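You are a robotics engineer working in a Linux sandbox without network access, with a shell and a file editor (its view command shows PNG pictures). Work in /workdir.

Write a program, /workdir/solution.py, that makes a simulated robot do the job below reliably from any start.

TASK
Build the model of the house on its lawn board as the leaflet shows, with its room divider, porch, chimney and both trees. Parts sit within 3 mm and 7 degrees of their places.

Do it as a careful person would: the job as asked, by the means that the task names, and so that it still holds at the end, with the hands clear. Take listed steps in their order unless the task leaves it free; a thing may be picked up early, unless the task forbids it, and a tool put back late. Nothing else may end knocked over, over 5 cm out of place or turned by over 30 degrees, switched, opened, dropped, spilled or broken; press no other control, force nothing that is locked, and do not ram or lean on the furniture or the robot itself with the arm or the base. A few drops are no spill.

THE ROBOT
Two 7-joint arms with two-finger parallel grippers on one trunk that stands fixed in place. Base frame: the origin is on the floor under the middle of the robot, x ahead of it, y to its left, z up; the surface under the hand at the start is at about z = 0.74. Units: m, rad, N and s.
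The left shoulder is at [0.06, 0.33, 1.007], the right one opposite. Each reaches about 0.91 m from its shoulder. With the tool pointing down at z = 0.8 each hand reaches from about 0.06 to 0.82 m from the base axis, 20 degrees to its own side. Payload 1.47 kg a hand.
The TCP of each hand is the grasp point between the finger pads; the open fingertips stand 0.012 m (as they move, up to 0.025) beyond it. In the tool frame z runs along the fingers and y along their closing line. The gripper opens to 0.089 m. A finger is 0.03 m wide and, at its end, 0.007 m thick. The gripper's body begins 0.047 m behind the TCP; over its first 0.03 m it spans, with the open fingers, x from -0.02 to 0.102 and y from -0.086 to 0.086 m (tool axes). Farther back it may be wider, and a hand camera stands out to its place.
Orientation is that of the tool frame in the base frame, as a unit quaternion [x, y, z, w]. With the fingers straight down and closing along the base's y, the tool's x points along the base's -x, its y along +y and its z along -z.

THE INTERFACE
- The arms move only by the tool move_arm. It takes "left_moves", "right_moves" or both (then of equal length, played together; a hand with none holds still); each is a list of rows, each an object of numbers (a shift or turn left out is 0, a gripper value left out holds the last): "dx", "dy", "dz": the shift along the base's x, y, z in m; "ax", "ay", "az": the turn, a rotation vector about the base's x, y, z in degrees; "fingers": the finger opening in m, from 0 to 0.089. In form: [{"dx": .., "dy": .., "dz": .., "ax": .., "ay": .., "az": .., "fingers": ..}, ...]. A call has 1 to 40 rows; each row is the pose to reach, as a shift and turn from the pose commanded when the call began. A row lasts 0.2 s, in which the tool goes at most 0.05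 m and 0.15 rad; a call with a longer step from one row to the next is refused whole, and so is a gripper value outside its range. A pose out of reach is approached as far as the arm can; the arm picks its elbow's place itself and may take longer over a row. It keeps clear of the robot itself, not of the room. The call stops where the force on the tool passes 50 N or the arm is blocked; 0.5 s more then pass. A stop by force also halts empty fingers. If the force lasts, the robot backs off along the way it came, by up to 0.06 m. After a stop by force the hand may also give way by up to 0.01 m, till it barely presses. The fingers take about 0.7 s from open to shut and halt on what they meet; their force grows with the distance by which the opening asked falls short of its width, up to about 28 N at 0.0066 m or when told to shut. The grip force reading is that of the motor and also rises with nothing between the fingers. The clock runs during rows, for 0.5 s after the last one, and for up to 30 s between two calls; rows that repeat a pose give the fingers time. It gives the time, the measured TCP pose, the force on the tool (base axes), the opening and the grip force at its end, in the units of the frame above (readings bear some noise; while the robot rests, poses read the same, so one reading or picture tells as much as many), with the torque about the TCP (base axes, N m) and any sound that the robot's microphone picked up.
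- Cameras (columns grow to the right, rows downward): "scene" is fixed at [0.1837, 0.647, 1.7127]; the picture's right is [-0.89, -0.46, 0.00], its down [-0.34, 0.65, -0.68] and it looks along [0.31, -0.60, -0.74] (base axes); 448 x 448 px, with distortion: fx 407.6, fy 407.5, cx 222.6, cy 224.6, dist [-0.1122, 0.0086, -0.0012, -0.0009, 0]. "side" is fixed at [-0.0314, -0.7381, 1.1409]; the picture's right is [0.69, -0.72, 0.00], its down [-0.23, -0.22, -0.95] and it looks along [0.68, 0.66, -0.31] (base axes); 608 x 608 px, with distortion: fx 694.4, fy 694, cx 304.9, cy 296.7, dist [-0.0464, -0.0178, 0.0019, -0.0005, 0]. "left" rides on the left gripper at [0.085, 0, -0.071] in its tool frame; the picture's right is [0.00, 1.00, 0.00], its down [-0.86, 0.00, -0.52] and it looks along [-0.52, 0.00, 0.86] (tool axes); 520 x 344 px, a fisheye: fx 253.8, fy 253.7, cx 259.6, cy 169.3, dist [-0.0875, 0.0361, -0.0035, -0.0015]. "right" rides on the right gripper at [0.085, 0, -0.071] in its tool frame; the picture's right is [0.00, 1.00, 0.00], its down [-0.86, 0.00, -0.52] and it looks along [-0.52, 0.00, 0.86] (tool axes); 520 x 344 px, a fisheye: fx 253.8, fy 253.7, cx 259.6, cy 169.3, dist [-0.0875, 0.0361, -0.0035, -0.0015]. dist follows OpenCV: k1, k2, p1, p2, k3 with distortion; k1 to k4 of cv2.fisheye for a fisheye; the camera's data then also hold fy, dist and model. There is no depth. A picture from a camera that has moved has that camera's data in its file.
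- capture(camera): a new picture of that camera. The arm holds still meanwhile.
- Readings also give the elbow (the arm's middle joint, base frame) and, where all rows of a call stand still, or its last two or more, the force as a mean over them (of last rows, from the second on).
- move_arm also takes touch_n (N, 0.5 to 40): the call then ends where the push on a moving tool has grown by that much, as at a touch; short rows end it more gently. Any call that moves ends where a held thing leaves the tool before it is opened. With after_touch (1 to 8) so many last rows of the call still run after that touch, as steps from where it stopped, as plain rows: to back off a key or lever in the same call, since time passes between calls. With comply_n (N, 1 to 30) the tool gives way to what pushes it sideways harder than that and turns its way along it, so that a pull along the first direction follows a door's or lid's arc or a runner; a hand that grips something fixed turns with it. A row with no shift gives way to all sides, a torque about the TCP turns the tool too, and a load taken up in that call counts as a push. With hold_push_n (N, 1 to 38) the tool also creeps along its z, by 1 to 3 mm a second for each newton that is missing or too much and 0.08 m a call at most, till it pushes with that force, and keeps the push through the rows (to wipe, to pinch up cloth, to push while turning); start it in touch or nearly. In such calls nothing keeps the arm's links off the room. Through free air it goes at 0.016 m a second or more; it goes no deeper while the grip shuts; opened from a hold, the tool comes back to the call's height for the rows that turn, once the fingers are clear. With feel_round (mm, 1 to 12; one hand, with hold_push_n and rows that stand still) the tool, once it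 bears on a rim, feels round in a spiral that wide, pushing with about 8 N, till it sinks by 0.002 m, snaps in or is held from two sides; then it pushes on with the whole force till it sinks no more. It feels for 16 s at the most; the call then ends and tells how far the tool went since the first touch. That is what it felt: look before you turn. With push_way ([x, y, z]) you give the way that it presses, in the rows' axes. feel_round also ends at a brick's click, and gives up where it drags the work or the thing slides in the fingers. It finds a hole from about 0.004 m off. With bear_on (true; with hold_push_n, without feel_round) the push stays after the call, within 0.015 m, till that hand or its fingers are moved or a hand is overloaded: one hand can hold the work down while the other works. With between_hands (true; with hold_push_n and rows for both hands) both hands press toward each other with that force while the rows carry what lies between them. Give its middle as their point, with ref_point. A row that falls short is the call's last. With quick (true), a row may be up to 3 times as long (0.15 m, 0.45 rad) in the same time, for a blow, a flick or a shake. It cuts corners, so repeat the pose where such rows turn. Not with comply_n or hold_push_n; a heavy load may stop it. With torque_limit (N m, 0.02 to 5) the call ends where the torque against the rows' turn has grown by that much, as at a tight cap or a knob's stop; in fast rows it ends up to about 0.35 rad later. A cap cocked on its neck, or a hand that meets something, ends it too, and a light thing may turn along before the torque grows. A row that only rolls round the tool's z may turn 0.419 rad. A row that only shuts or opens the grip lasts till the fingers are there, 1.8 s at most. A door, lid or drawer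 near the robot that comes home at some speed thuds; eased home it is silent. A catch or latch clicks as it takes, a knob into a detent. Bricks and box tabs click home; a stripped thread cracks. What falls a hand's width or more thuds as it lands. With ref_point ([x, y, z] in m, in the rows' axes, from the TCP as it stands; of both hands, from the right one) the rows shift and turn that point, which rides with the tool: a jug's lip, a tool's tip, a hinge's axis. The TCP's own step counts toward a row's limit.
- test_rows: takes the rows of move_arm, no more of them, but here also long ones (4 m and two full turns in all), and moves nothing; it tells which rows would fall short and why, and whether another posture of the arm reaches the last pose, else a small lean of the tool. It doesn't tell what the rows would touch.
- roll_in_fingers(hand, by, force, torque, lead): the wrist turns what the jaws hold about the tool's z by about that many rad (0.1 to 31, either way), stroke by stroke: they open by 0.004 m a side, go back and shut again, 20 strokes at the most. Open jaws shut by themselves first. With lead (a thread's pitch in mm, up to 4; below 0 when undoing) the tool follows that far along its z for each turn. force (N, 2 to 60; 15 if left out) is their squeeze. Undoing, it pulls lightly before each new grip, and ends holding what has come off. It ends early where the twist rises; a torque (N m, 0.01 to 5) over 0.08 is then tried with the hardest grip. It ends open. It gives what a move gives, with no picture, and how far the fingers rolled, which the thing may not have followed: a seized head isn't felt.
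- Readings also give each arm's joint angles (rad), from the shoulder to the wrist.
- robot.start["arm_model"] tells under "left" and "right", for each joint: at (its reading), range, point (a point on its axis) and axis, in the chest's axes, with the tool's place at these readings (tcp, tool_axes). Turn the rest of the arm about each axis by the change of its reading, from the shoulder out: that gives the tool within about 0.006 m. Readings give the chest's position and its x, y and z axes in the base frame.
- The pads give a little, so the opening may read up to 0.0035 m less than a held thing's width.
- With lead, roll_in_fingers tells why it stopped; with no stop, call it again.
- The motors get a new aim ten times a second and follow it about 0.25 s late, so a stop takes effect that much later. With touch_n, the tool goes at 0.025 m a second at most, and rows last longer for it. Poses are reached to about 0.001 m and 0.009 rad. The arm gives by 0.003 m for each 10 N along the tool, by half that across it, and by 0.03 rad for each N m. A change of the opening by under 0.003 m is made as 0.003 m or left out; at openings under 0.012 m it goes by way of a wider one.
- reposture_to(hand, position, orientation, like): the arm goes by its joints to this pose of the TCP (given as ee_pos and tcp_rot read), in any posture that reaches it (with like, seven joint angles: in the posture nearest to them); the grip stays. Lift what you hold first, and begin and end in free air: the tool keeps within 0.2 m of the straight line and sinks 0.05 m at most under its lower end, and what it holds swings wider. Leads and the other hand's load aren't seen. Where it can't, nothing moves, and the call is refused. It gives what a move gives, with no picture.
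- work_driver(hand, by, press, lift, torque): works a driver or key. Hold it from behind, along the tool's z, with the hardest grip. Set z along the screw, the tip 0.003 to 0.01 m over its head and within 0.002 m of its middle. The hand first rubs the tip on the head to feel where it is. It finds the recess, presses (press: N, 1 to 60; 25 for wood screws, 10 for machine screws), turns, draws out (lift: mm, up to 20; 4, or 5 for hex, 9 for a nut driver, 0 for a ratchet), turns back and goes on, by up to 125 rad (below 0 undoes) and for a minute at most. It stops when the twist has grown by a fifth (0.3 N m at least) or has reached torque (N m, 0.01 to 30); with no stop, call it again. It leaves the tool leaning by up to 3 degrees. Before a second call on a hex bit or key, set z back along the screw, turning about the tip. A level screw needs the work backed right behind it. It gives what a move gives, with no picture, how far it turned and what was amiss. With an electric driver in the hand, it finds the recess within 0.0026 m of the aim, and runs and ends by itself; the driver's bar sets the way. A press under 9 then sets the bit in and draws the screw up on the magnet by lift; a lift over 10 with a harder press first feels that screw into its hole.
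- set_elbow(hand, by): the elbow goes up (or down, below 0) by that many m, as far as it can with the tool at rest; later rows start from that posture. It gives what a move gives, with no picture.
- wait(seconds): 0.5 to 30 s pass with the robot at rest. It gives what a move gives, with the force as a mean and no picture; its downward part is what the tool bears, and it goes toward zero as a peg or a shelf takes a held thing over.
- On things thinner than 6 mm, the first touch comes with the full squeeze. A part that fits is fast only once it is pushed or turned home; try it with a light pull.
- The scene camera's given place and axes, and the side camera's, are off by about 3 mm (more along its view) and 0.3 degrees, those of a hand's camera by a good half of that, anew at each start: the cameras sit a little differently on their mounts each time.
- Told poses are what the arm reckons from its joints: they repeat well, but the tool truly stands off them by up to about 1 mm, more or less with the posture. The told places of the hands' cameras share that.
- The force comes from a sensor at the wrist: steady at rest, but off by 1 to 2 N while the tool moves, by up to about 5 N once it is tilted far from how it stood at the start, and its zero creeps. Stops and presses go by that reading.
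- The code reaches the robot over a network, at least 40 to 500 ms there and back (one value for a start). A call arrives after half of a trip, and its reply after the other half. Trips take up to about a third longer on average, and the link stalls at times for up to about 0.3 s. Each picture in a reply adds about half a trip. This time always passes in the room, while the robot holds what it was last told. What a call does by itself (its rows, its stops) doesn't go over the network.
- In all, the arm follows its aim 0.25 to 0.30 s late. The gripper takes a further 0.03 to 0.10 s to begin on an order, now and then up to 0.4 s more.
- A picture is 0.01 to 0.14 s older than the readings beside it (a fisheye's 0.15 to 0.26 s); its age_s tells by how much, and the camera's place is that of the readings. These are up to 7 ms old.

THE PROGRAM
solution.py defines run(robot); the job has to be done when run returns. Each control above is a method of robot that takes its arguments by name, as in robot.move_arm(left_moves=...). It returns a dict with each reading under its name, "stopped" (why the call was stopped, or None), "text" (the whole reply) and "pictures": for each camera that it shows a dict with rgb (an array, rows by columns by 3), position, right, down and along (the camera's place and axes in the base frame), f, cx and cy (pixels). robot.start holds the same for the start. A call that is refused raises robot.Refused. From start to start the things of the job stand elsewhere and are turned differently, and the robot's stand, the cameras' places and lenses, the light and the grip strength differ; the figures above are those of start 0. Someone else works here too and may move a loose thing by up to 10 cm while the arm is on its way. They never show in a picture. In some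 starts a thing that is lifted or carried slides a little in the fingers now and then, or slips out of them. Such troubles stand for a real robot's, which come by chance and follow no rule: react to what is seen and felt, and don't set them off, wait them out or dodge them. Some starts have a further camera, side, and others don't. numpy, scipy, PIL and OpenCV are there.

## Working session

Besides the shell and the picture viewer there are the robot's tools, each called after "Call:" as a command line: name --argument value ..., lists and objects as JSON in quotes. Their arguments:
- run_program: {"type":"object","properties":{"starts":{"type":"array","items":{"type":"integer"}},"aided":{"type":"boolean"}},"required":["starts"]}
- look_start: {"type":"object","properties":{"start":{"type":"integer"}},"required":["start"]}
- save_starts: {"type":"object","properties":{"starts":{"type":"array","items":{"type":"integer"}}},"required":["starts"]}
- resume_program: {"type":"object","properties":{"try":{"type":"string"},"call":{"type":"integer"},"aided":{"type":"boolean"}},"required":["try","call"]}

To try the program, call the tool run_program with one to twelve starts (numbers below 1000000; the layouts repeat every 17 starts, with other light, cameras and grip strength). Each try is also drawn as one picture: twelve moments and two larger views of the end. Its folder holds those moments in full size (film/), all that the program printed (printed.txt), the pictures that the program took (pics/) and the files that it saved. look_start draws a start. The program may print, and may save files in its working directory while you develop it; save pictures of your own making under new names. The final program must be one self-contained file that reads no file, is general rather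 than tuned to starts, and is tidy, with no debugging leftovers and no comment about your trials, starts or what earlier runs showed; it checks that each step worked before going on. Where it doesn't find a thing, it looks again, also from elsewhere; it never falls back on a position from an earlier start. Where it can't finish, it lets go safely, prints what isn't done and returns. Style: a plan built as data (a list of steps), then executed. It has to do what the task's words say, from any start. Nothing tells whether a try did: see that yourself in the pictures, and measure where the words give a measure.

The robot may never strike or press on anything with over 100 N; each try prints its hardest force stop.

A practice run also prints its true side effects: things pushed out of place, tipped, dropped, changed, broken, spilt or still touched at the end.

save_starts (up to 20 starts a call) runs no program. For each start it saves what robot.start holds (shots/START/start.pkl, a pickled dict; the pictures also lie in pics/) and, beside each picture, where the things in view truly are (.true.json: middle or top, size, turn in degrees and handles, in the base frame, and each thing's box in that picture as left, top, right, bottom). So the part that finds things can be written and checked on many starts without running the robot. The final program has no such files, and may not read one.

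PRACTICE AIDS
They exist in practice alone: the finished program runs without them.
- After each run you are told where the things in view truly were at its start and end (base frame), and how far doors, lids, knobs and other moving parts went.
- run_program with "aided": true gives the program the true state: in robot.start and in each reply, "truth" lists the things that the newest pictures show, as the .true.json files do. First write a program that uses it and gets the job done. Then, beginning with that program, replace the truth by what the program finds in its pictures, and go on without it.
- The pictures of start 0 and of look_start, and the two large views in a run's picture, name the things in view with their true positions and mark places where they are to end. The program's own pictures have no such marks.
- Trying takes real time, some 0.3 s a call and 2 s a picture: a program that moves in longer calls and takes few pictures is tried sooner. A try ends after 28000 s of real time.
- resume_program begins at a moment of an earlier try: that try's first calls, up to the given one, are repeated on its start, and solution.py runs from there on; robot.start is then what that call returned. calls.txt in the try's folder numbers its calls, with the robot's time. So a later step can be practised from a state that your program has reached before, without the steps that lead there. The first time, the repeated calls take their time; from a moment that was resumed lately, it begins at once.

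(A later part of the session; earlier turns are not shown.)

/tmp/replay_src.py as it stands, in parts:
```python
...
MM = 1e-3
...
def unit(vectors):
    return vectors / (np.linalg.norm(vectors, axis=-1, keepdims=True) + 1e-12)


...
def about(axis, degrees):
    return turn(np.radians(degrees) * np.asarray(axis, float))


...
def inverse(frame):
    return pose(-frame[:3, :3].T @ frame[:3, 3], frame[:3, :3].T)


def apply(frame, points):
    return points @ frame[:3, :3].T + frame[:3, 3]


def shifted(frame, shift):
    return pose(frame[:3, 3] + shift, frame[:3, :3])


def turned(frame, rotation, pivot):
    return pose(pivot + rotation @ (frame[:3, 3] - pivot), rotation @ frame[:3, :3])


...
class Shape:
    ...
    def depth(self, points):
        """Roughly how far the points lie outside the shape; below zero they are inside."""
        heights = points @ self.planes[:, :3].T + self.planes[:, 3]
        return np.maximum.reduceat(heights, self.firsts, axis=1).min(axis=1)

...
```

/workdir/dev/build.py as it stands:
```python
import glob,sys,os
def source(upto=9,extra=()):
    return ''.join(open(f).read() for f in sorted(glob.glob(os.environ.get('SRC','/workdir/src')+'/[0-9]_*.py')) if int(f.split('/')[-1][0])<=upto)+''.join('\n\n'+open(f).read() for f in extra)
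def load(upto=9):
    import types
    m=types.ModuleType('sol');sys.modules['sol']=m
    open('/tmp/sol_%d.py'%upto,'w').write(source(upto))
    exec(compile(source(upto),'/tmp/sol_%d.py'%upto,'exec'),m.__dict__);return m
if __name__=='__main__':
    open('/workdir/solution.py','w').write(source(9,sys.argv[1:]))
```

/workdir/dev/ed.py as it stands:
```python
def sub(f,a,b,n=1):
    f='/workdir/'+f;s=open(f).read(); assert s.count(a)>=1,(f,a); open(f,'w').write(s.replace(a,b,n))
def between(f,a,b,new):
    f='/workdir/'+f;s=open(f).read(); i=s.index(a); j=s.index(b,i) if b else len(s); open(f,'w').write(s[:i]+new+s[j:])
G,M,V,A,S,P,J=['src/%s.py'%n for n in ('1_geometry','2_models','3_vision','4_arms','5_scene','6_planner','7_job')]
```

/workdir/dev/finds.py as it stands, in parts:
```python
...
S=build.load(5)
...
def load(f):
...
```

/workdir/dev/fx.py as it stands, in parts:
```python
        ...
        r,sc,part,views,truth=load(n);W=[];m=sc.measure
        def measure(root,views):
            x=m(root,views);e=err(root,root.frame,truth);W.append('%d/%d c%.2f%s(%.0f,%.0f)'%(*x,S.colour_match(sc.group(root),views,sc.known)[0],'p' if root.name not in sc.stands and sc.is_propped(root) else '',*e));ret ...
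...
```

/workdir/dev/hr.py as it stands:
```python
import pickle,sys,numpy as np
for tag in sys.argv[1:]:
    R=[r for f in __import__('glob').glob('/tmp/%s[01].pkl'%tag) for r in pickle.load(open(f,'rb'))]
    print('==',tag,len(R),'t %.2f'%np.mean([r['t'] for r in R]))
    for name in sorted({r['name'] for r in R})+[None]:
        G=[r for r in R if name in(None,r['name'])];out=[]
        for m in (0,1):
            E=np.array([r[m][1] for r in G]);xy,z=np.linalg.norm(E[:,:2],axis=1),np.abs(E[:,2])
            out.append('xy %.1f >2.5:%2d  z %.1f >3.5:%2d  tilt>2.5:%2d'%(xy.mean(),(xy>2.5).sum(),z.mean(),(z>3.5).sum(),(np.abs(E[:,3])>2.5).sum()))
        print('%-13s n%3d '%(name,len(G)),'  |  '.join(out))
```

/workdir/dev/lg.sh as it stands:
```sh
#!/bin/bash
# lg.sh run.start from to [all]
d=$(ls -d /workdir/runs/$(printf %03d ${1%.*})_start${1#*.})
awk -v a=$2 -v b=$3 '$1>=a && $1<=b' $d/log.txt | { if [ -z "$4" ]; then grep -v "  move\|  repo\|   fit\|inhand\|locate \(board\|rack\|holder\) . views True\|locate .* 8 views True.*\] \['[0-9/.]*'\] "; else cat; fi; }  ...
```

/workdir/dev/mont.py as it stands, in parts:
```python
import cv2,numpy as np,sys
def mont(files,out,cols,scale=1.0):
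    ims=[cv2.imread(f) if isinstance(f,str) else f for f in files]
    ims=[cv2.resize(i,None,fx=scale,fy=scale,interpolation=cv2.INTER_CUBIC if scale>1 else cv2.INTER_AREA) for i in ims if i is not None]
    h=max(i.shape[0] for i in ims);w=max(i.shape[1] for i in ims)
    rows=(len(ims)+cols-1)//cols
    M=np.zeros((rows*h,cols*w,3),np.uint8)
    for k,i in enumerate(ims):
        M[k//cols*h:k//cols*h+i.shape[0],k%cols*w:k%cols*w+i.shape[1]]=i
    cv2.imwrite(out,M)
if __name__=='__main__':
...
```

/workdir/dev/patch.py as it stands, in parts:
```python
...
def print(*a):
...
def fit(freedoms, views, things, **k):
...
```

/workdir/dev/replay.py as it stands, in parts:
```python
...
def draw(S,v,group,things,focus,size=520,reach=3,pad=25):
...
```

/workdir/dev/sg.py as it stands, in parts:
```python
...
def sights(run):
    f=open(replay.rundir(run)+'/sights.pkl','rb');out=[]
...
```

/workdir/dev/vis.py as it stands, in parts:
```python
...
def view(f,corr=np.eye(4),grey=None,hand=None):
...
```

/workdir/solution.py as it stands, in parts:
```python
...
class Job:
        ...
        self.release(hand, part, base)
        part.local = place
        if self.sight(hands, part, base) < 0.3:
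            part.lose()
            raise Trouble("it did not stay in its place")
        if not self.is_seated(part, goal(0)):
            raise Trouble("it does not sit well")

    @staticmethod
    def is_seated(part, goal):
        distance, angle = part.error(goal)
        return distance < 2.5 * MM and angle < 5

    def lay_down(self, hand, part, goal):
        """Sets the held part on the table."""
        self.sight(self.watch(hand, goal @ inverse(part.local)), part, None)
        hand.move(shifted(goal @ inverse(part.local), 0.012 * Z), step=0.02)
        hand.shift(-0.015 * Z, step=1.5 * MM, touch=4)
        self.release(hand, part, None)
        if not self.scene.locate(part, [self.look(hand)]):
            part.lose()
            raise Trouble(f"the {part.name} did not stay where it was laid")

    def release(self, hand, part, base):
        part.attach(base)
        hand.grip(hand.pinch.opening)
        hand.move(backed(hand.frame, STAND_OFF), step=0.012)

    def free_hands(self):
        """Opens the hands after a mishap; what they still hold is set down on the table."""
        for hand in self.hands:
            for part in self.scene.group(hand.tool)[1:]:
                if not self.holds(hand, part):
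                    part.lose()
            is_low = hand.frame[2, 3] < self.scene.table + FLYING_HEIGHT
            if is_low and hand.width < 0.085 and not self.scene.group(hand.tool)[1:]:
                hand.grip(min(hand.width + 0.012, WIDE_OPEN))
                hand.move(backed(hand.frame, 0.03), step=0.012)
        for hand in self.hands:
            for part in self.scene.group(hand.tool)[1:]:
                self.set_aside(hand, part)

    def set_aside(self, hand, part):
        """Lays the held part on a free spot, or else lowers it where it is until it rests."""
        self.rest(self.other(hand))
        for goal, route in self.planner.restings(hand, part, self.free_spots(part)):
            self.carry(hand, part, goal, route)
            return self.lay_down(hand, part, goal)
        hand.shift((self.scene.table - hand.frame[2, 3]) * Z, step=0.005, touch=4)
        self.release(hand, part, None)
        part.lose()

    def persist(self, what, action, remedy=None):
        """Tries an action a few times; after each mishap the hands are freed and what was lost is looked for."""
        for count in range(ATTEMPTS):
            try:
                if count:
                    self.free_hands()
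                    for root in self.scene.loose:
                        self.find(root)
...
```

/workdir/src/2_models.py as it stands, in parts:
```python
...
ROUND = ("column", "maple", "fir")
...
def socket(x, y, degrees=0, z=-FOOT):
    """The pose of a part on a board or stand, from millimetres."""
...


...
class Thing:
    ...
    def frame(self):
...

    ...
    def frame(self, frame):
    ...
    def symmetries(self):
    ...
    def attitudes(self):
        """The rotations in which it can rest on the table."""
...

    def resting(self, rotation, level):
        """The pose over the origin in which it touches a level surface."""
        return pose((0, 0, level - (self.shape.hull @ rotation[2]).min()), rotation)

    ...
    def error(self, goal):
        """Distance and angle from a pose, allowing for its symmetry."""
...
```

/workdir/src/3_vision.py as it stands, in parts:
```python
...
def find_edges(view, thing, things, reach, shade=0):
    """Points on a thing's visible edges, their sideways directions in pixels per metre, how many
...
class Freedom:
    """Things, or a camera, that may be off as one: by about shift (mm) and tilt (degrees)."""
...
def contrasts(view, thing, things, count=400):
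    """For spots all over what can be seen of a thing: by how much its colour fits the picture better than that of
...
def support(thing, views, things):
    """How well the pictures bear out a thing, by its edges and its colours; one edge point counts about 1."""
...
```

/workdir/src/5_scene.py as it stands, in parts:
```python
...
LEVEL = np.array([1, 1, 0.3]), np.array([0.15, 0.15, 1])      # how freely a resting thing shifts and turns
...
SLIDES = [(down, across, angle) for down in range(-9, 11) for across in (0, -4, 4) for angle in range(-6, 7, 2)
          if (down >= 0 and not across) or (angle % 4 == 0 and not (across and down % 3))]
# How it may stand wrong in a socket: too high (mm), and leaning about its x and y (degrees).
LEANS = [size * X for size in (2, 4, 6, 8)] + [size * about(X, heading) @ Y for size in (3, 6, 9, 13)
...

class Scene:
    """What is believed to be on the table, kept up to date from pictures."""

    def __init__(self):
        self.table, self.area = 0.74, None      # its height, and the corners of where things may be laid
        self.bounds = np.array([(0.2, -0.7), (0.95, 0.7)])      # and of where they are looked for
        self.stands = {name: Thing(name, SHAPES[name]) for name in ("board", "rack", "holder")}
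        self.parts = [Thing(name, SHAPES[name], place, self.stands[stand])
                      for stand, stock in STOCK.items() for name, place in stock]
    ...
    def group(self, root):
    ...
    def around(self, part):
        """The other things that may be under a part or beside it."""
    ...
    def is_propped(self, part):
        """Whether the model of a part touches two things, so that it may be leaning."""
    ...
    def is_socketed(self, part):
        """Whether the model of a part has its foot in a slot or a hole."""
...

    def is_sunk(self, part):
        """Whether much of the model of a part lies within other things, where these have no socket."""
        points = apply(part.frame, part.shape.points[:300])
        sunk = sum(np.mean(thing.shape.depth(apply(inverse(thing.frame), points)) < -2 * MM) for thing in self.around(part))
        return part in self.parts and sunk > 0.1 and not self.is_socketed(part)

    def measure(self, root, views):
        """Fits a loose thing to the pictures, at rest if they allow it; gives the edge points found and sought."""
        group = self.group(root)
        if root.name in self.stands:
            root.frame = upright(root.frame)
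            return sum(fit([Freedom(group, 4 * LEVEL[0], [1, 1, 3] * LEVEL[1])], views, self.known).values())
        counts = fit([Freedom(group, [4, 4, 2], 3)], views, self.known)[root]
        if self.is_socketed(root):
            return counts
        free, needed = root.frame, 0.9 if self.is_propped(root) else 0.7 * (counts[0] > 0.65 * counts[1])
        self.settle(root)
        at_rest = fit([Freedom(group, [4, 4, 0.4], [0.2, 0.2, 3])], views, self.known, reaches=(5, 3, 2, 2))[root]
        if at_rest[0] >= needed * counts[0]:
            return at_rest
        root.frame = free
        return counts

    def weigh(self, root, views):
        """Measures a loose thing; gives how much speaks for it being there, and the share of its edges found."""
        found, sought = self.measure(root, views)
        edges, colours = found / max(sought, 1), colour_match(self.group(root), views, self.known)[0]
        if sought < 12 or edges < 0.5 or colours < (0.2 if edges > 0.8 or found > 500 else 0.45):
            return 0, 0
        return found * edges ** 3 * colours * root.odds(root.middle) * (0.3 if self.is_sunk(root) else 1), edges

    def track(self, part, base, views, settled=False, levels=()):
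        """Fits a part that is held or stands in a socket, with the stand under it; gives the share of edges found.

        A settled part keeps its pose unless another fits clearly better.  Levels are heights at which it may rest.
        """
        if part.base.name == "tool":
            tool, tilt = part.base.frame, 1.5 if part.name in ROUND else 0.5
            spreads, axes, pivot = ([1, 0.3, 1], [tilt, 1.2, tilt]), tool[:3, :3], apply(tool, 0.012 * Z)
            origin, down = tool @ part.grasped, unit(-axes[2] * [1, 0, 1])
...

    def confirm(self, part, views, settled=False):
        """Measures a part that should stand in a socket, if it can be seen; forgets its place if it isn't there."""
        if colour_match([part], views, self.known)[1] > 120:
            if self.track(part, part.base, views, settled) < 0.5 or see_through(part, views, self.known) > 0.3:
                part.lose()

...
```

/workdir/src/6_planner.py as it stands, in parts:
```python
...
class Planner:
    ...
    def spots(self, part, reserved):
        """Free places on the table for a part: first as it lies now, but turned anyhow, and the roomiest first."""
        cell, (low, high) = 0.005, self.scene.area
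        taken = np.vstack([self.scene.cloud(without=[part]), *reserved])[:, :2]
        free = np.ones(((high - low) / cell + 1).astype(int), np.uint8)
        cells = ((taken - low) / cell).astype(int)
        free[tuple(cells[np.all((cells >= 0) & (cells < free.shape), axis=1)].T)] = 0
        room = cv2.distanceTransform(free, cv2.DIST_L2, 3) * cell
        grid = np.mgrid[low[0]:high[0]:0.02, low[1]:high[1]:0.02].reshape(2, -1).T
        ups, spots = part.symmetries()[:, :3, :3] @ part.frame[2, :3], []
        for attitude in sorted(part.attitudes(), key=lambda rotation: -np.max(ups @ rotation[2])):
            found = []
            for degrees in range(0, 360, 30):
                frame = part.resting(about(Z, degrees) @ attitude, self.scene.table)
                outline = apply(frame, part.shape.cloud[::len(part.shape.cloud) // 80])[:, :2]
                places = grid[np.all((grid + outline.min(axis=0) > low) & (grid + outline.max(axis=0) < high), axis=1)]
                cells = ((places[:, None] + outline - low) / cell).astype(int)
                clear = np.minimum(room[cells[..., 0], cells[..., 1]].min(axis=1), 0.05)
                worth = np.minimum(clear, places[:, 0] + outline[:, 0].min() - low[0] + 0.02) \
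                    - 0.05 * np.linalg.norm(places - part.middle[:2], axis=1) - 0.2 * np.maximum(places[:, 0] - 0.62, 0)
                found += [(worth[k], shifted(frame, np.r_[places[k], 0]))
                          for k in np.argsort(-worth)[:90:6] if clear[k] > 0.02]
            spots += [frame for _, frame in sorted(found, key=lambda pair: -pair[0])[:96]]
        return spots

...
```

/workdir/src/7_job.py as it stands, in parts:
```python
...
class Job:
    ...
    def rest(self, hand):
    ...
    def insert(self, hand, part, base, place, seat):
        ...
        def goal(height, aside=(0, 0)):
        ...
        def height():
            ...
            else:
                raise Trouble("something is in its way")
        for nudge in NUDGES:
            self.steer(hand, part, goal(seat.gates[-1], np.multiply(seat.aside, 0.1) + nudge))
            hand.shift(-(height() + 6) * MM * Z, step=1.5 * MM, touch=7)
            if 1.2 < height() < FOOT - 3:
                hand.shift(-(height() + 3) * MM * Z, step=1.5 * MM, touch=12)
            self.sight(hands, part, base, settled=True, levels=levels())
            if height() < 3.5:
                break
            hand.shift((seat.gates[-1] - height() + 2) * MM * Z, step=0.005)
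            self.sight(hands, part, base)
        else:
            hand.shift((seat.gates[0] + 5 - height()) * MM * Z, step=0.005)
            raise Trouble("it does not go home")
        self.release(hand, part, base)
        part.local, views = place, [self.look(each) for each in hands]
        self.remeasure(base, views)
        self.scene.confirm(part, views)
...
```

```bash
cd /workdir/dev; python3 - <<'EOF'
from ed import *
between(S,"# How it may stand wrong in a socket","class Scene",'''# How it may lean in a socket, or roll in the fingers if it is round: degrees about its own axes.
LEANS = [size * about(Z, heading) @ X for size in (3, 6, 9, 13) for heading in range(0, 360, 45)]


''')
between(S,"    def track(self","    def confirm(",'''    @staticmethod
    def slips(part, pivot):
        """Other poses that a held or standing part may have taken, and how much speaks against each."""
        is_held = part.base.name == "tool"
        for lean in LEANS if part.name in ROUND or not is_held else ():
            yield turned(part.frame, about(part.frame[:3, :3] @ lean, 1), pivot), 8 + 0.7 * np.linalg.norm(lean)
        for rise in () if is_held else (2, 4, 6, 8):
            yield shifted(part.frame, rise * MM * Z), 8 + 0.7 * rise
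        tool = part.base.frame
        down = unit(-tool[2, :3] * [1, 0, 1])
        for fall, across, angle in SLIDES if is_held else ():
            slid = shifted(turned(part.grasped, about(Y, angle), apply(inverse(tool), pivot)),
                           (fall * down + across * np.cross(Y, down)) * MM)
            yield tool @ slid, max(0.2 * fall, -0.8 * fall) + 2.5 * abs(across) + (1.2 if fall > 2 else 2.5) * abs(angle)

    def track(self, part, base, views, settled=False, levels=()):
        """Fits a part that is held or stands in a socket, with the stand under it; gives the share of edges found.

        A settled part keeps its pose unless another fits clearly better.  Levels are heights at which it may rest.
        """
        if part.base.name == "tool":
            tool, tilt = part.base.frame, 1.5 if part.name in ROUND else 0.5
            spreads, axes, pivot = ([1, 0.3, 1], [tilt, 1.2, tilt]), tool[:3, :3], apply(tool, 0.012 * Z)
        else:
            spreads, axes, pivot = (1, 2), part.frame[:3, :3], part.frame[:3, 3]
        tight, usual = (Freedom([part], *np.multiply(scale, spreads), axes, pivot) for scale in (0.1, 1))
        others = [Freedom([view], 1.5, 0.3, pivot=view.origin) for view in views[1:]]
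        if base:
            others.append(Freedom([each for each in self.group(base) if each is not part], 2 * LEVEL[0], LEVEL[1]))
        sought = fit([tight, *others], views, self.known, reaches=(6, 4, 2, 2))[part][1]
        margin = 5 + 0.1 * sought if settled else 4

        def worth(trial):
            part.frame, doubt = trial
            rests = any(abs(part.frame[2, 3] - level) < 1.4 * MM for level in levels)
            return support(part, views, self.known) - doubt + rests * (margin + 10)

        slips = [(frame, margin + doubt) for frame, doubt in self.slips(part, pivot) if sought > 15]
        part.frame, jumped = max([(part.frame, 0), *slips], key=worth)
        freedom = usual if jumped or not settled else tight
        found, sought = fit([freedom], views, self.known, reaches=(3, 2, 2))[part]
        return (found + 3) / (sought + 5)

''')
sub(J,'''            if height() < 3.5:
                break
''','''            if np.max(apply(part.frame - goal(0), part.shape.hull)[:, 2]) < 3.8 * MM:
                break
''')
EOF
sleep 240;  ls /tmp/old0.pkl /tmp/new0.pkl; python3 hr.py old new 2>&1 | head -30
```

```text
/tmp/old0.pkl
numpy/_core/fromnumeric.py:3860: RuntimeWarning: Mean of empty slice.
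  return _methods._mean(a, axis=axis, dtype=dtype,
numpy/_core/_methods.py:144: RuntimeWarning: invalid value encountered in scalar divide
  ret = ret.dtype.type(ret / rcount)
== old 139 t 1.77
canopy        n 31  xy 1.1 >2.5: 1  z 1.1 >3.5: 0  tilt>2.5:12  |  xy 1.6 >2.5: 5  z 2.2 >3.5: 4  tilt>2.5:14
chimney       n 11  xy 1.4 >2.5: 2  z 1.8 >3.5: 1  tilt>2.5: 1  |  xy 1.2 >2.5: 0  z 2.1 >3.5: 2  tilt>2.5: 0
column        n  8  xy 0.5 >2.5: 0  z 0.8 >3.5: 0  tilt>2.5: 0  |  xy 1.4 >2.5: 2  z 1.6 >3.5: 1  tilt>2.5: 1
divider       n  6  xy 0.4 >2.5: 0  z 1.0 >3.5: 0  tilt>2.5: 0  |  xy 0.4 >2.5: 0  z 0.9 >3.5: 0  tilt>2.5: 0
door          n 18  xy 0.8 >2.5: 1  z 2.9 >3.5: 5  tilt>2.5: 0  |  xy 1.5 >2.5: 3  z 4.3 >3.5:11  tilt>2.5: 2
doorway wall  n 30  xy 1.3 >2.5: 5  z 1.5 >3.5: 3  tilt>2.5: 6  |  xy 1.6 >2.5: 6  z 1.5 >3.5: 4  tilt>2.5: 5
gable         n 23  xy 0.8 >2.5: 0  z 0.4 >3.5: 0  tilt>2.5: 0  |  xy 0.9 >2.5: 0  z 0.6 >3.5: 1  tilt>2.5: 2
maple         n  4  xy 3.0 >2.5: 2  z 1.0 >3.5: 0  tilt>2.5: 3  |  xy 3.2 >2.5: 2  z 1.0 >3.5: 0  tilt>2.5: 2
roof          n  1  xy 0.6 >2.5: 0  z 0.4 >3.5: 0  tilt>2.5: 0  |  xy 0.4 >2.5: 0  z 0.6 >3.5: 0  tilt>2.5: 0
window wall   n  7  xy 0.8 >2.5: 0  z 0.7 >3.5: 0  tilt>2.5: 0  |  xy 1.0 >2.5: 1  z 0.6 >3.5: 0  tilt>2.5: 0
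None          n139  xy 1.0 >2.5:11  z 1.3 >3.5: 9  tilt>2.5:22  |  xy 1.4 >2.5:19  z 1.8 >3.5:23  tilt>2.5:26
== new 0 t nan
Traceback (most recent call last):
  File "/workdir/dev/hr.py", line 8, in <module>
    E=np.array([r[m][1] for r in G]);xy,z=np.linalg.norm(E[:,:2],axis=1),np.abs(E[:,2])
                                                         ~^^^^^^
IndexError: too many indices for array: array is 1-dimensional, but 2 were indexed
ls: cannot access '/tmp/new0.pkl': No such file or directory
```

```bash
cd /workdir/dev; export OMP_NUM_THREADS=1 OPENBLAS_NUM_THREADS=1; cat finds.py | head -60; python3 fx.py 19.112:295:column 19.113:95:door; ls ../data/finds | wc -l; ls ../data/finds | grep -c -i "column"
```

```text
# finds.py [pattern]: the current locate on saved cases
import build,pickle,glob,sys,time,numpy as np,os,cv2
from mont import mont
np.set_printoptions(precision=0,suppress=True,linewidth=200)
S=build.load(5)
TRUE={'board':'lawn board','divider':'room divider','gable':'gable wall','door':'model door','column':'porch column','fir':'model fir','maple':'model maple','chimney':'model chimney','canopy':'porch canopy','roof':'model roof'}
def load(f):
    r=pickle.load(open(f,'rb'));sc=S.Scene();ev=sc.everything;sc.table=r['table']
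    for t,(l,b) in zip(ev,r['things']): t.local,t.base=l,None if b is None else ev[b]
    if 'bounds' in r: sc.bounds=r['bounds']
    else:
        st=pickle.load(open('/workdir/runs/014_start%s/step1.pkl'%os.path.basename(f).split('_')[0].split('.')[1],'rb'))['state'];sc.bounds=st['area']+[(0,-.11),(0,.11)];sc.bounds[0,0]=st['things'][0][0][0,3]-.214;sc.bounds[1,0]=max(st['area'][1,0],st['things'][0][0][0,3]+.18)
    views=[]
    for d in r['views']:
        v=S.View.__new__(S.View);v.__dict__.update(d);v.image=d['image'].astype(np.float32);v._maps=None;v.table=sc.table
        v.grippers=[t for f,w in d['hands'] for t in (S.Thing('fingers',S.finger_shape(round(w,3)),f),S.Thing('body',S.gripper_shade(round(w,3)),f))];views.append(v)
    part=ev[r['part']]
    truth=[t for v in views for t in v.truth if t['name']==TRUE.get(part.name,part.name)]
    truth=[t for t in truth if all(np.linalg.norm(o.middle-t['centre'])>.008 for o in sc.known if o is not part and o.name==part.name)]
    return r,sc,part,views,truth
def err(part,frame,truth):
    if frame is None: return None
    if not truth: return 999,0
    m=S.apply(frame,part.shape.middle);t=min(truth,key=lambda t:np.linalg.norm(m-t['centre']));a=S.slant(frame[:3,2],S.Z)
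    return np.linalg.norm(m-t['centre'])*1e3,min(abs(a-t['tilt']),abs(180-a-t['tilt']) if part.name=='canopy' else 999)
def crop(part,views,c,label,size=250):
    v=min(views,key=lambda v:np.linalg.norm(c-v.origin)*(1+np.linalg.norm(v.project(c)-v.centre)/200)*(3-2*S.visible(v,(c+.01*S.Z)[None],[])[0]));px=v.project(c)
    r=int(max(30,(part.shape.radius+.03)*254/np.linalg.norm(c-v.origin)))
    im=cv2.getRectSubPix(np.clip(255*(v.image[...,::-1]/255)**.7,0,255).astype(np.uint8),(2*r,2*r),tuple(map(float,px)));s=size/(2*r);im=cv2.resize(im,(size,size),interpolation=cv2.INTER_CUBIC)
    if part.local is not None:
        for q in v.project(S.apply(part.frame,part.shape.hull[::max(1,len(part.shape.hull)//16)])): cv2.circle(im,tuple(((q-px+r)*s).astype(int)),2,(0,255,255),-1)
    im=im[::-1,::-1].copy();cv2.putText(im,label,(3,14),0,.45,(0,0,255),1);return im
if __name__=='__main__':
    fs=sorted(f for p in sys.argv[2:] for f in glob.glob('/workdir/data/finds/'+p));k,n=map(int,sys.argv[1].split('/'));E=[];T=[]
    for f in fs[k::n]:
        r,sc,part,views,truth=load(f);t=time.time();ok=sc.locate(part,views);T.append(time.time()-t);name=os.path.basename(f)[:-4]
        new,old=err(part,part.local if ok else None,truth),err(part,r['old'],truth);E.append([*(old or (np.nan,)*2),*(new or (np.nan,)*2)])
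        bad=lambda e:(e is None and bool(truth)) or (e is not None and (e[0]>5 or e[1]>5))
        if bad(new) or bad(old): print('BAD ' if bad(new) else 'ok  ',name,len(views),'old',old and np.array(old),'new',new and np.array(new),'tilt',truth and truth[0]['tilt'],flush=True)
        if bad(new): cv2.imwrite('/tmp/bad_%s.png'%name,crop(part,views,np.array(truth[0]['centre']) if truth else part.middle,name))
    print(len(E),'median',np.nanmedian(E,axis=0).round(1).tolist(),'time %.1f max %.1f'%(np.mean(T),max(T)))
19.112:295:column 94/163 c0.94(453,90) 100/159 c0.94(463,90) 69/111 c0.95(392,90) 138/186 c0.92(455,40) 137/180 c0.94(472,43) 108/188 c0.92(443,36) 97/163 c0.93(460,35) 78/167 c0.76(454,35) 88/161 c0.94(453,90) 102/155 c0.94(462,90) 57/119 c0.95(383,90) 124/180 c0.77(1,0) 79/126 c0.90(480,0) 143/188 c0.93(455,47) 129/181 c0.94(475,38) 24/207 c0.88(309,16) 90/184 c0.93(454,35) 90/163 c0.92(460,40) 98/164 c0.94(454,90) 59/115 c0.95(389,90) 86/143 c0.83(481,0) 113/187 c0.92(449,41) 91/152 c0.92(467,10) 106/184 c0.92(447,41) 96/165 c0.93(461,37) 88/179 c0.89(466,36) 132/197 c0.93(463,29) 128/197 c0.93(464,29) => [455.  47.] {((0.459, -0.196, 0.745), 90)}
19.113:95:door 103/108 c0.83(2,0) 144/157 c0.68(4,1) 85/99 c0.72(9,0) => [2. 0.] {((0.476, 0.036, 0.772), 90)}
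270
17
```

View /workdir/view/a.png

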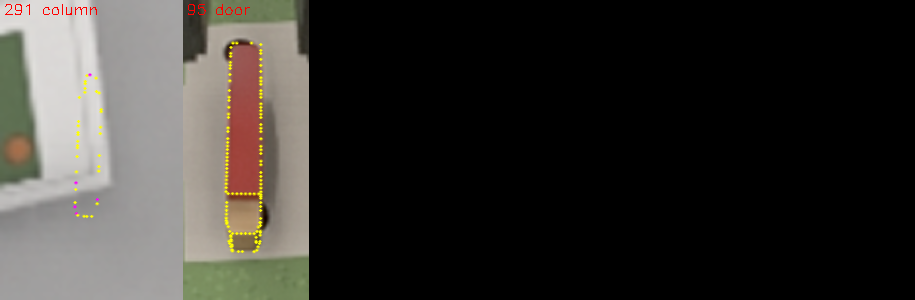

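```bash
cd /workdir/dev; W=170 ./lg.sh 19.112 255 330 | grep -v "text move_arm\|grip" | cut -c1-170 | head -30; python3 hr.py new 2>&1 | head -14
```

```text
 261 499 STEP 11 build column real 700 cpu 91
 261 499 TAKE column right tilt 0/0 stretch 0.43/0.75 hold [-0. -0. 57.7] to [526.2 -24. 753.7]
 272 524 PRINT column: stopped in row 8 (right hand): the held thing left the tool
 295 572 locate column 8 views True [529.7 -732.7 772.6] tilt 0 true[125.7 -344.7 -9.4] t0 NEW [0/0.50, 0/0.62, 0/0.52, 0/0.61, 0/0.53, 0/0.58, 0/0.56, 0/0.58, 0/0.60, 0/
 295 572 TAKE column right tilt 10/10 stretch 0.78/0.69 hold [-0.6 2.3 57.4] to [526.4 -22.5 752.3]
 297 589 locate column 1 views True [782.8 -740.1 772.6] tilt 0 true[378.8 -352.1 -9.4] t0 [253.2 -7.4 -0.1 0. 0. 62.9] [0/0.81, 0/0.60, ] 1.5s
 297 589 PRINT column: it has moved
 297 589 TAKE column right tilt 40/40 stretch 0.96/0.60 hold [7.9 13.7 39.1] to [526.4 -22.5 752.3]
 299 598 locate column 1 views True [804.2 -490.7 745.5] tilt 90 true[400.2 -102.7 -36.5] t0 [38.3 222.2 4.9 -94.5 3.9 53.2] [0/0.61, 0/0.56, 0/0.57] 2.6s
 299 598 PRINT column: it has moved
 299 598 SLIDE column
 302 609 locate column 1 views False [] 2.7s
 302 609 PRINT column: the column is not where it was
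 325 659 locate column 8 views True [516.7 -734.2 745.5] tilt 90 true[112.7 -346.2 -36.5] t0 NEW [0/0.55, 0/0.55, 0/0.52, ] 11.9s
 325 659 TAKE column right tilt 6/0 stretch 0.83/0.65 hold [-22.4 6. 56.5] to [524.4 -612.7 745.6]
 327 676 locate column 1 views True [593.1 -733.9 745.5] tilt 90 true[189.1 -345.9 -36.5] t0 [140.2 -3.2 0. -0. 0. -173.1] [0/0.51, ] 2.1s
 327 676 PRINT column: it has moved
 327 676 TAKE column right tilt 6/0 stretch 0.91/0.76 hold [-22.4 6. 56.5] to [584.4 -612.7 745.6]
 329 681 locate column 1 views False [] 3.2s
 329 681 PRINT column: it is not where it was
numpy/_core/fromnumeric.py:3860: RuntimeWarning: Mean of empty slice.
  return _methods._mean(a, axis=axis, dtype=dtype,
numpy/_core/_methods.py:144: RuntimeWarning: invalid value encountered in scalar divide
  ret = ret.dtype.type(ret / rcount)
== new 0 t nan
Traceback (most recent call last):
  File "/workdir/dev/hr.py", line 8, in <module>
    E=np.array([r[m][1] for r in G]);xy,z=np.linalg.norm(E[:,:2],axis=1),np.abs(E[:,2])
                                                         ~^^^^^^
IndexError: too many indices for array: array is 1-dimensional, but 2 were indexed
```

```bash
cd /workdir/dev; export OMP_NUM_THREADS=1 OPENBLAS_NUM_THREADS=1; python3 - <<'EOF'
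from ed import *
sub(S,'''        free, needed = root.frame, 0.9 if self.is_propped(root) else 0.7 * (counts[0] > 0.65 * counts[1])
''','''        free, is_propped = root.frame, self.is_propped(root)
''')
sub(S,'''        if at_rest[0] >= needed * counts[0]:
            return at_rest
        root.frame = free
        return counts
''','''        if at_rest[0] >= counts[0] * (0.9 if is_propped else 0.7 * (counts[0] > 0.65 * counts[1])):
            return at_rest
        root.frame = free
        return counts if is_propped else counts / 2     # it would hardly stay like that
''')
EOF
python3 fx.py 19.112:295:column 19.112:325:column | sed 's/.*=>/=>/'; ls ../data/finds | sed 's/_.*//' | sed 's/\..*//' | sort | uniq -c; ls ../data/finds | grep -c search; sleep 120; python3 hr.py new 2>&1 | head -14
```

```text
=> [455.  47.] {((0.459, -0.196, 0.745), 90)}
=> [461.  38.] {((0.459, -0.196, 0.745), 90)}
    236 14
     34 18
56
== new 139 t 2.91
canopy        n 31  xy 1.1 >2.5: 1  z 1.1 >3.5: 0  tilt>2.5:12  |  xy 1.0 >2.5: 0  z 1.1 >3.5: 0  tilt>2.5:13
chimney       n 11  xy 1.4 >2.5: 2  z 1.8 >3.5: 1  tilt>2.5: 1  |  xy 1.2 >2.5: 0  z 2.3 >3.5: 3  tilt>2.5: 0
column        n  8  xy 0.5 >2.5: 0  z 0.7 >3.5: 0  tilt>2.5: 0  |  xy 1.4 >2.5: 2  z 1.6 >3.5: 2  tilt>2.5: 0
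divider       n  6  xy 0.4 >2.5: 0  z 1.0 >3.5: 0  tilt>2.5: 0  |  xy 0.4 >2.5: 0  z 0.9 >3.5: 0  tilt>2.5: 0
door          n 18  xy 0.7 >2.5: 1  z 2.5 >3.5: 4  tilt>2.5: 0  |  xy 1.5 >2.5: 5  z 3.5 >3.5: 8  tilt>2.5: 4
doorway wall  n 30  xy 1.3 >2.5: 5  z 1.4 >3.5: 3  tilt>2.5: 6  |  xy 1.5 >2.5: 6  z 1.2 >3.5: 3  tilt>2.5: 5
gable         n 23  xy 0.8 >2.5: 0  z 0.4 >3.5: 0  tilt>2.5: 0  |  xy 0.9 >2.5: 0  z 0.4 >3.5: 0  tilt>2.5: 0
maple         n  4  xy 3.0 >2.5: 2  z 1.0 >3.5: 0  tilt>2.5: 3  |  xy 3.1 >2.5: 2  z 1.0 >3.5: 0  tilt>2.5: 2
roof          n  1  xy 0.6 >2.5: 0  z 0.4 >3.5: 0  tilt>2.5: 0  |  xy 0.4 >2.5: 0  z 0.6 >3.5: 0  tilt>2.5: 0
window wall   n  7  xy 0.8 >2.5: 0  z 0.7 >3.5: 0  tilt>2.5: 0  |  xy 1.0 >2.5: 1  z 0.5 >3.5: 0  tilt>2.5: 0
None          n139  xy 1.0 >2.5:11  z 1.2 >3.5: 8  tilt>2.5:22  |  xy 1.2 >2.5:16  z 1.4 >3.5:16  tilt>2.5:24
```

```bash
cd /workdir/dev; export OMP_NUM_THREADS=1 OPENBLAS_NUM_THREADS=1; python3 - <<'EOF'
from ed import *
sub(S,"        return counts if is_propped else counts / 2     # it would hardly stay like that\n","        return counts\n")
sub(S,'''        free, is_propped = root.frame, self.is_propped(root)
''','''        free, needed = root.frame, 0.9 if self.is_propped(root) else 0.7 * (counts[0] > 0.65 * counts[1])
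''')
sub(S,"if at_rest[0] >= counts[0] * (0.9 if is_propped else 0.7 * (counts[0] > 0.65 * counts[1])):","if at_rest[0] >= needed * counts[0]:")
between(S,"    def is_sunk(","    def measure(",'''    def is_likely(self, root):
        """Whether the model of a loose thing lies as it could: steadily, and not within others but for a socket."""
        if root not in self.parts or self.is_socketed(root):
            return True
        points = apply(root.frame, root.shape.points[:300])
        sunk = sum(np.mean(thing.shape.depth(apply(inverse(thing.frame), points)) < -2 * MM) for thing in self.around(root))
        return sunk < 0.1 and (max(map(root.nearness, root.attitudes())) > 0.97 or self.is_propped(root))

''')
sub(S,"(0.3 if self.is_sunk(root) else 1)","(1 if self.is_likely(root) else 0.3)")
sub(M,'''    def resting(self, rotation, level):''','''    def nearness(self, attitude):
        """The cosine of the angle by which it would have to tip to get into an attitude."""
        return np.max(self.symmetries()[:, :3, :3] @ self.frame[2, :3] @ attitude[2])

    def resting(self, rotation, level):''')
sub(P,'''        ups, spots = part.symmetries()[:, :3, :3] @ part.frame[2, :3], []
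        for attitude in sorted(part.attitudes(), key=lambda rotation: -np.max(ups @ rotation[2])):
''','''        spots = []
        for attitude in sorted(part.attitudes(), key=part.nearness, reverse=True):
''')
EOF
python3 fx.py 19.112:295:column 19.112:325:column | sed 's/.*=>/=>/'
nohup python3 finds.py 0/1 '*search*' '18*' > /tmp/fn.log 2>&1 &
python3 - <<'EOF'
import pickle,numpy as np
np.set_printoptions(precision=1,suppress=True)
O,N=(pickle.load(open('/tmp/%s0.pkl'%t,'rb')) for t in ('old','new'))
for o,n in zip(O,N):
    if n['name'] in('door','doorway wall','column','chimney') and any(abs(n[m][1][2])>3.5 or np.linalg.norm(n[m][1][:2])>2.5 for m in(0,1)): print(n['run'],n['call'],n['name'],'rec',n[0][0],'old',o[0][1],'new',n[0][1],'| pert',n[1][0],'old',o[1][1],'new',n[1][1])
EOF
```

```text
=> [2. 0.] {((0.459, -0.196, 0.745), 90)}
=> [2. 0.] {((0.459, -0.196, 0.745), 90)}
19.104 135 door rec [ 1.2 -0.1 -5.5 -0.7] old [ 0.5 -0.1 -5.1  0.7] new [ 0.5 -0.1 -5.1  0.7] | pert [ 1.9 -0.1  2.9  1.6] old [ 2.1  0.  -2.7  3.5] new [ 2.7  0.2 -0.4  7.4]
19.105 188 door rec [ 0.6  2.9 -2.5 -0.8] old [  0.4   2.7 -10.4  -0.7] new [  0.4   2.7 -10.4  -0.7] | pert [ 0.6  8.4 -1.  -0.3] old [  0.3   1.5 -10.5   2.3] new [  0.3   1.5 -10.5   2.3]
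19.105 203 door rec [  0.6   2.8 -12.4  -0.7] old [ 0.5  2.3 -8.8 -0.6] new [ 0.7  0.  -1.3  2.4] | pert [ 0.6  1.8 -9.3  0.8] old [ 0.5  1.7 -8.3  0.8] new [ 0.5  1.7 -8.3  0.8]
19.105 246 doorway wall rec [  0.3  -8.9  -3.9 -17.9] old [-0.3 -3.8  2.7 -9.8] new [-0.2 -3.3  0.1 -9.2] | pert [  0.3  -8.1   3.  -16.8] old [-0.2 -2.9  0.9 -7.2] new [-0.2 -2.9  0.9 -7.2]
19.105 278 doorway wall rec [ -1.4  -3.9   2.2 -15.8] old [ -1.4  -4.2   2.8 -15.8] new [ -1.4  -4.2   2.8 -15.8] | pert [ -1.6  -3.6   6.6 -15.5] old [ -1.4  -5.6   7.5 -11. ] new [ -1.3  -5.6   4.6 -11.1]
19.105 308 doorway wall rec [ -1.5  -4.2   6.8 -12.5] old [ -1.2  -4.    7.8 -12.2] new [ -1.2  -4.    7.8 -12.2] | pert [ -1.6  -5.1  12.2 -12.5] old [-0.8 -2.8  4.8 -6.6] new [-0.8 -2.8  4.8 -6.6]
19.105 367 doorway wall rec [ -1.6  -6.2   6.8 -12.6] old [ -1.2  -5.    6.9 -12.8] new [ -1.2  -5.    6.9 -12.8] | pert [ -1.5 -10.5   4.6 -12.8] old [-1.1 -5.9  4.2 -5.4] new [-1.1 -5.7  3.6 -5.1]
19.105 396 doorway wall rec [ -1.6  -5.4   6.2 -13.6] old [ -1.6  -5.2   6.5 -13.4] new [ -1.6  -5.2   6.5 -13.4] | pert [ -1.7  -6.3  13.3 -11.8] old [-1.5 -5.   9.4 -9.7] new [ -1.6  -4.7   2.9 -10.1]
19.106 522 chimney rec [ 0.5 -0.2 -0.1  0.2] old [ 1.  -0.2  0.4  0.5] new [ 1.  -0.2  0.4  0.5] | pert [ 4.5 -0.2  0.6  1.6] old [ 0.3 -0.4  0.8  1.9] new [ 0.1 -0.4  3.9  1.9]
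19.107 99 door rec [ 0.1  0.4 -1.9 -0.8] old [ 0.2  0.7 -2.1 -0.7] new [ 0.2  0.7 -2.1 -0.7] | pert [ 0.1  3.6 -2.4  1.8] old [ 0.2  3.5 -5.4  2.2] new [ 0.2  3.5 -5.4  2.2]
19.108 68 door rec [-0.1 -0.6 -1.  -0.6] old [-0.1 -1.  -1.5 -0.8] new [-0.1 -1.  -1.5 -0.8] | pert [-0.1 -5.  -1.5  0.2] old [-0.1 -3.9 -4.5  4. ] new [-0.1 -3.9 -4.5  4. ]
19.110 106 door rec [ 1.  -0.1 -4.3  0.4] old [ 0.9 -0.2 -4.8  0.2] new [ 0.9 -0.2 -4.8  0.2] | pert [ 0.9 -0.1 -0.8  0.6] old [ 0.2 -0.2 -5.6  2.4] new [ 0.7 -0.2 -4.1  0.6]
19.110 118 door rec [ 0.7  0.3 -4.3 -0.1] old [ 0.3  0.3 -4.  -0.6] new [ 0.3  0.3 -4.  -0.6] | pert [ 0.6  0.3 -1.7 -0.1] old [ 0.3  0.3 -5.   0. ] new [ 0.3  0.3 -3.9 -0.6]
19.110 522 column rec [-0.2  0.1 -0.5 -0.7] old [-0.5  0.4 -1.1 -0.6] new [-0.5  0.4 -1.1 -0.6] | pert [ 5.3  0.1 -0.9  0.8] old [ 5.1  0.3 -1.7  0.7] new [5.  0.3 4.1 1.1]
18.0 87 door rec [ 0.  -0.6 -2.1 -0.7] old [-0.1 -0.5 -2.3 -0.6] new [-0.1 -0.5 -2.3 -0.6] | pert [-0.1 -3.1 -1.  -0.6] old [ -0.2  -2.4 -10.3   0.8] new [-0.1 -2.5 -5.3  0.4]
18.12 367 column rec [ 0.1 -0.1 -0.3 -0.8] old [ 0.   0.  -0.5 -0.5] new [ 0.   0.  -0.5 -0.5] | pert [-3.3  0.  -3.9 -0.6] old [-3.1  0.  -3.6  0.1] new [-3.1  0.  -3.6  0.1]
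18.2 173 doorway wall rec [ 0.   0.8 -0.9  0.2] old [-0.2  0.2 -1.1  0.5] new [-0.2  0.2 -1.1  0.5] | pert [ 0.   3.6 -2.2  0.2] old [ 0.   2.9 -2.3  0.6] new [ 0.   2.9 -2.3  0.6]
18.3 930 chimney rec [-1.2  1.9 -2.6 -0.6] old [ 0.   1.1 -3.2 -0.7] new [ 0.   1.1 -3.2 -0.7] | pert [ 1.1  1.9 -5.2  1.9] old [-1.7  1.3 -4.9  0.1] new [-1.7  1.2 -4.3  0.2]
18.3 957 chimney rec [ 2.4  1.8 -2.5 -2.8] old [ 2.6  0.6 -1.8 -2.8] new [ 2.6  0.6 -1.8 -2.8] | pert [-0.1  1.7  5.  -1. ] old [ 1.2  0.7 -0.9 -1.4] new [ 1.2  0.7 -0.9 -1.4]
18.3 980 chimney rec [ 0.3  0.9 -3.1 -1.6] old [ 1.7  2.  -4.5 -1.5] new [ 1.7  2.  -4.5 -1.5] | pert [ 0.6  0.8  4.6 -1.4] old [ 0.1  1.9 -4.4 -0.3] new [ 0.1  1.9 -4.4 -0.3]
18.8 157 door rec [ 0.4 -0.1 -2.5 -0.8] old [ 0.2 -0.1 -2.  -0.6] new [ 0.2 -0.1 -2.  -0.6] | pert [ 2.2 -0.1 -5.9  0.7] old [ 1.4 -0.1 -5.3  0.3] new [  2.6  -0.1 -12.7   3.4]
```

```bash
cd /workdir/dev; export OMP_NUM_THREADS=1 OPENBLAS_NUM_THREADS=1; cat > x.py <<'EOF'
import sys,sg,numpy as np,replay,cv2
from finds import S,mont
np.set_printoptions(precision=1,suppress=True)
ims=[]
for a in sys.argv[1:]:
    run,call=a.split(':');r=[r for r in sg.sights(run) if r['views'][-1]['call']==int(call)][0]
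    sc,part,base,views=sg.load(run,r);f=part.frame;sl=S.Scene.slips;S.Scene.slips=staticmethod(lambda *a:[]);sc.track(part,base,views,settled=True);S.Scene.slips=staticmethod(sl);f=part.frame
    e=sg.error(r,part)[:3]-sg.error(r,sc.stands['board'])[:3];print(a,e)
    for dz in range(-10,9,2):
        part.frame=S.shifted(f,dz*1e-3*S.Z);out=[]
        for v in views:
            o,w,d=S.find_edges(v,part,sc.known,2,shade=1.2)[2:];g,s=S.contrasts(v,part,sc.known)
            out+=[d@(2*w*np.exp(-o**2/2)-0.6),d.sum(),100*g@s,100*s.sum()]
        print(dz,np.array(out),'%.1f'%(out[0]+out[2]+out[4]+out[6]))
    part.frame=S.shifted(f,-e*1e-3);ims+=[replay.draw(S,v,[part],sc.known,part,400,pad=22) for v in views]
mont(ims,'/workdir/view/a.png',4)
EOF
python3 x.py 19.105:188 19.104:135
```

```text
19.105:188 [ 0.6  2.4 -1.7]
-10 [ 5.3 68.  50.  99.4  3.9 30.  44.4 91.3] 103.6
-8 [15.8 68.  49.7 99.7  0.6 31.  46.1 92.5] 112.2
-6 [ 12.8  68.   49.3 100.   -3.8  31.   50.1  94.3] 108.5
-4 [  9.7  68.   40.  100.   -2.5  29.   52.   93.4] 99.2
-2 [  8.   68.   29.3 100.   -1.2  36.   56.3  93. ] 92.4
0 [  6.   68.   32.6 100.    1.3  37.   60.   92.1] 99.8
2 [  3.6  69.   34.2 100.    0.2  36.   60.8  90.7] 98.8
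4 [  0.8  70.   32.4 100.   -2.2  35.   61.6  87.9] 92.6
6 [ -1.2  72.   25.4 100.   -4.9  36.   58.6  86.2] 77.8
8 [ -5.5  73.   20.2 100.   -7.9  35.   52.4  86. ] 59.2
19.104:135 [ 1.2 -0.1 -5.4]
-10 [-16.4  86.   25.1  98.2   0.6  36.   -3.   63.8] 6.4
-8 [-25.8  87.   28.5  99.1   0.9  37.    0.9  65.8] 4.4
-6 [-19.   99.   32.9 100.   -3.1  36.    3.8  66.1] 14.7
-4 [-19.5 103.   38.9 100.   -9.7  40.    7.2  64. ] 16.9
-2 [-20.  106.   45.1 100.   -7.5  46.   12.8  62.7] 30.4
0 [ 18.8 107.   47.6 100.   -8.   46.   21.9  65.7] 80.3
2 [-15.6 108.   47.5 100.   -7.3  45.   28.4  68.8] 53.0
4 [-33.2 110.   42.2 100.   -4.8  42.   30.4  69.8] 34.6
6 [-42.3 114.   36.9 100.   -5.5  44.   28.6  69.8] 17.7
8 [-43.5 114.   34.  100.  -11.5  45.   25.9  68.3] 4.9
```

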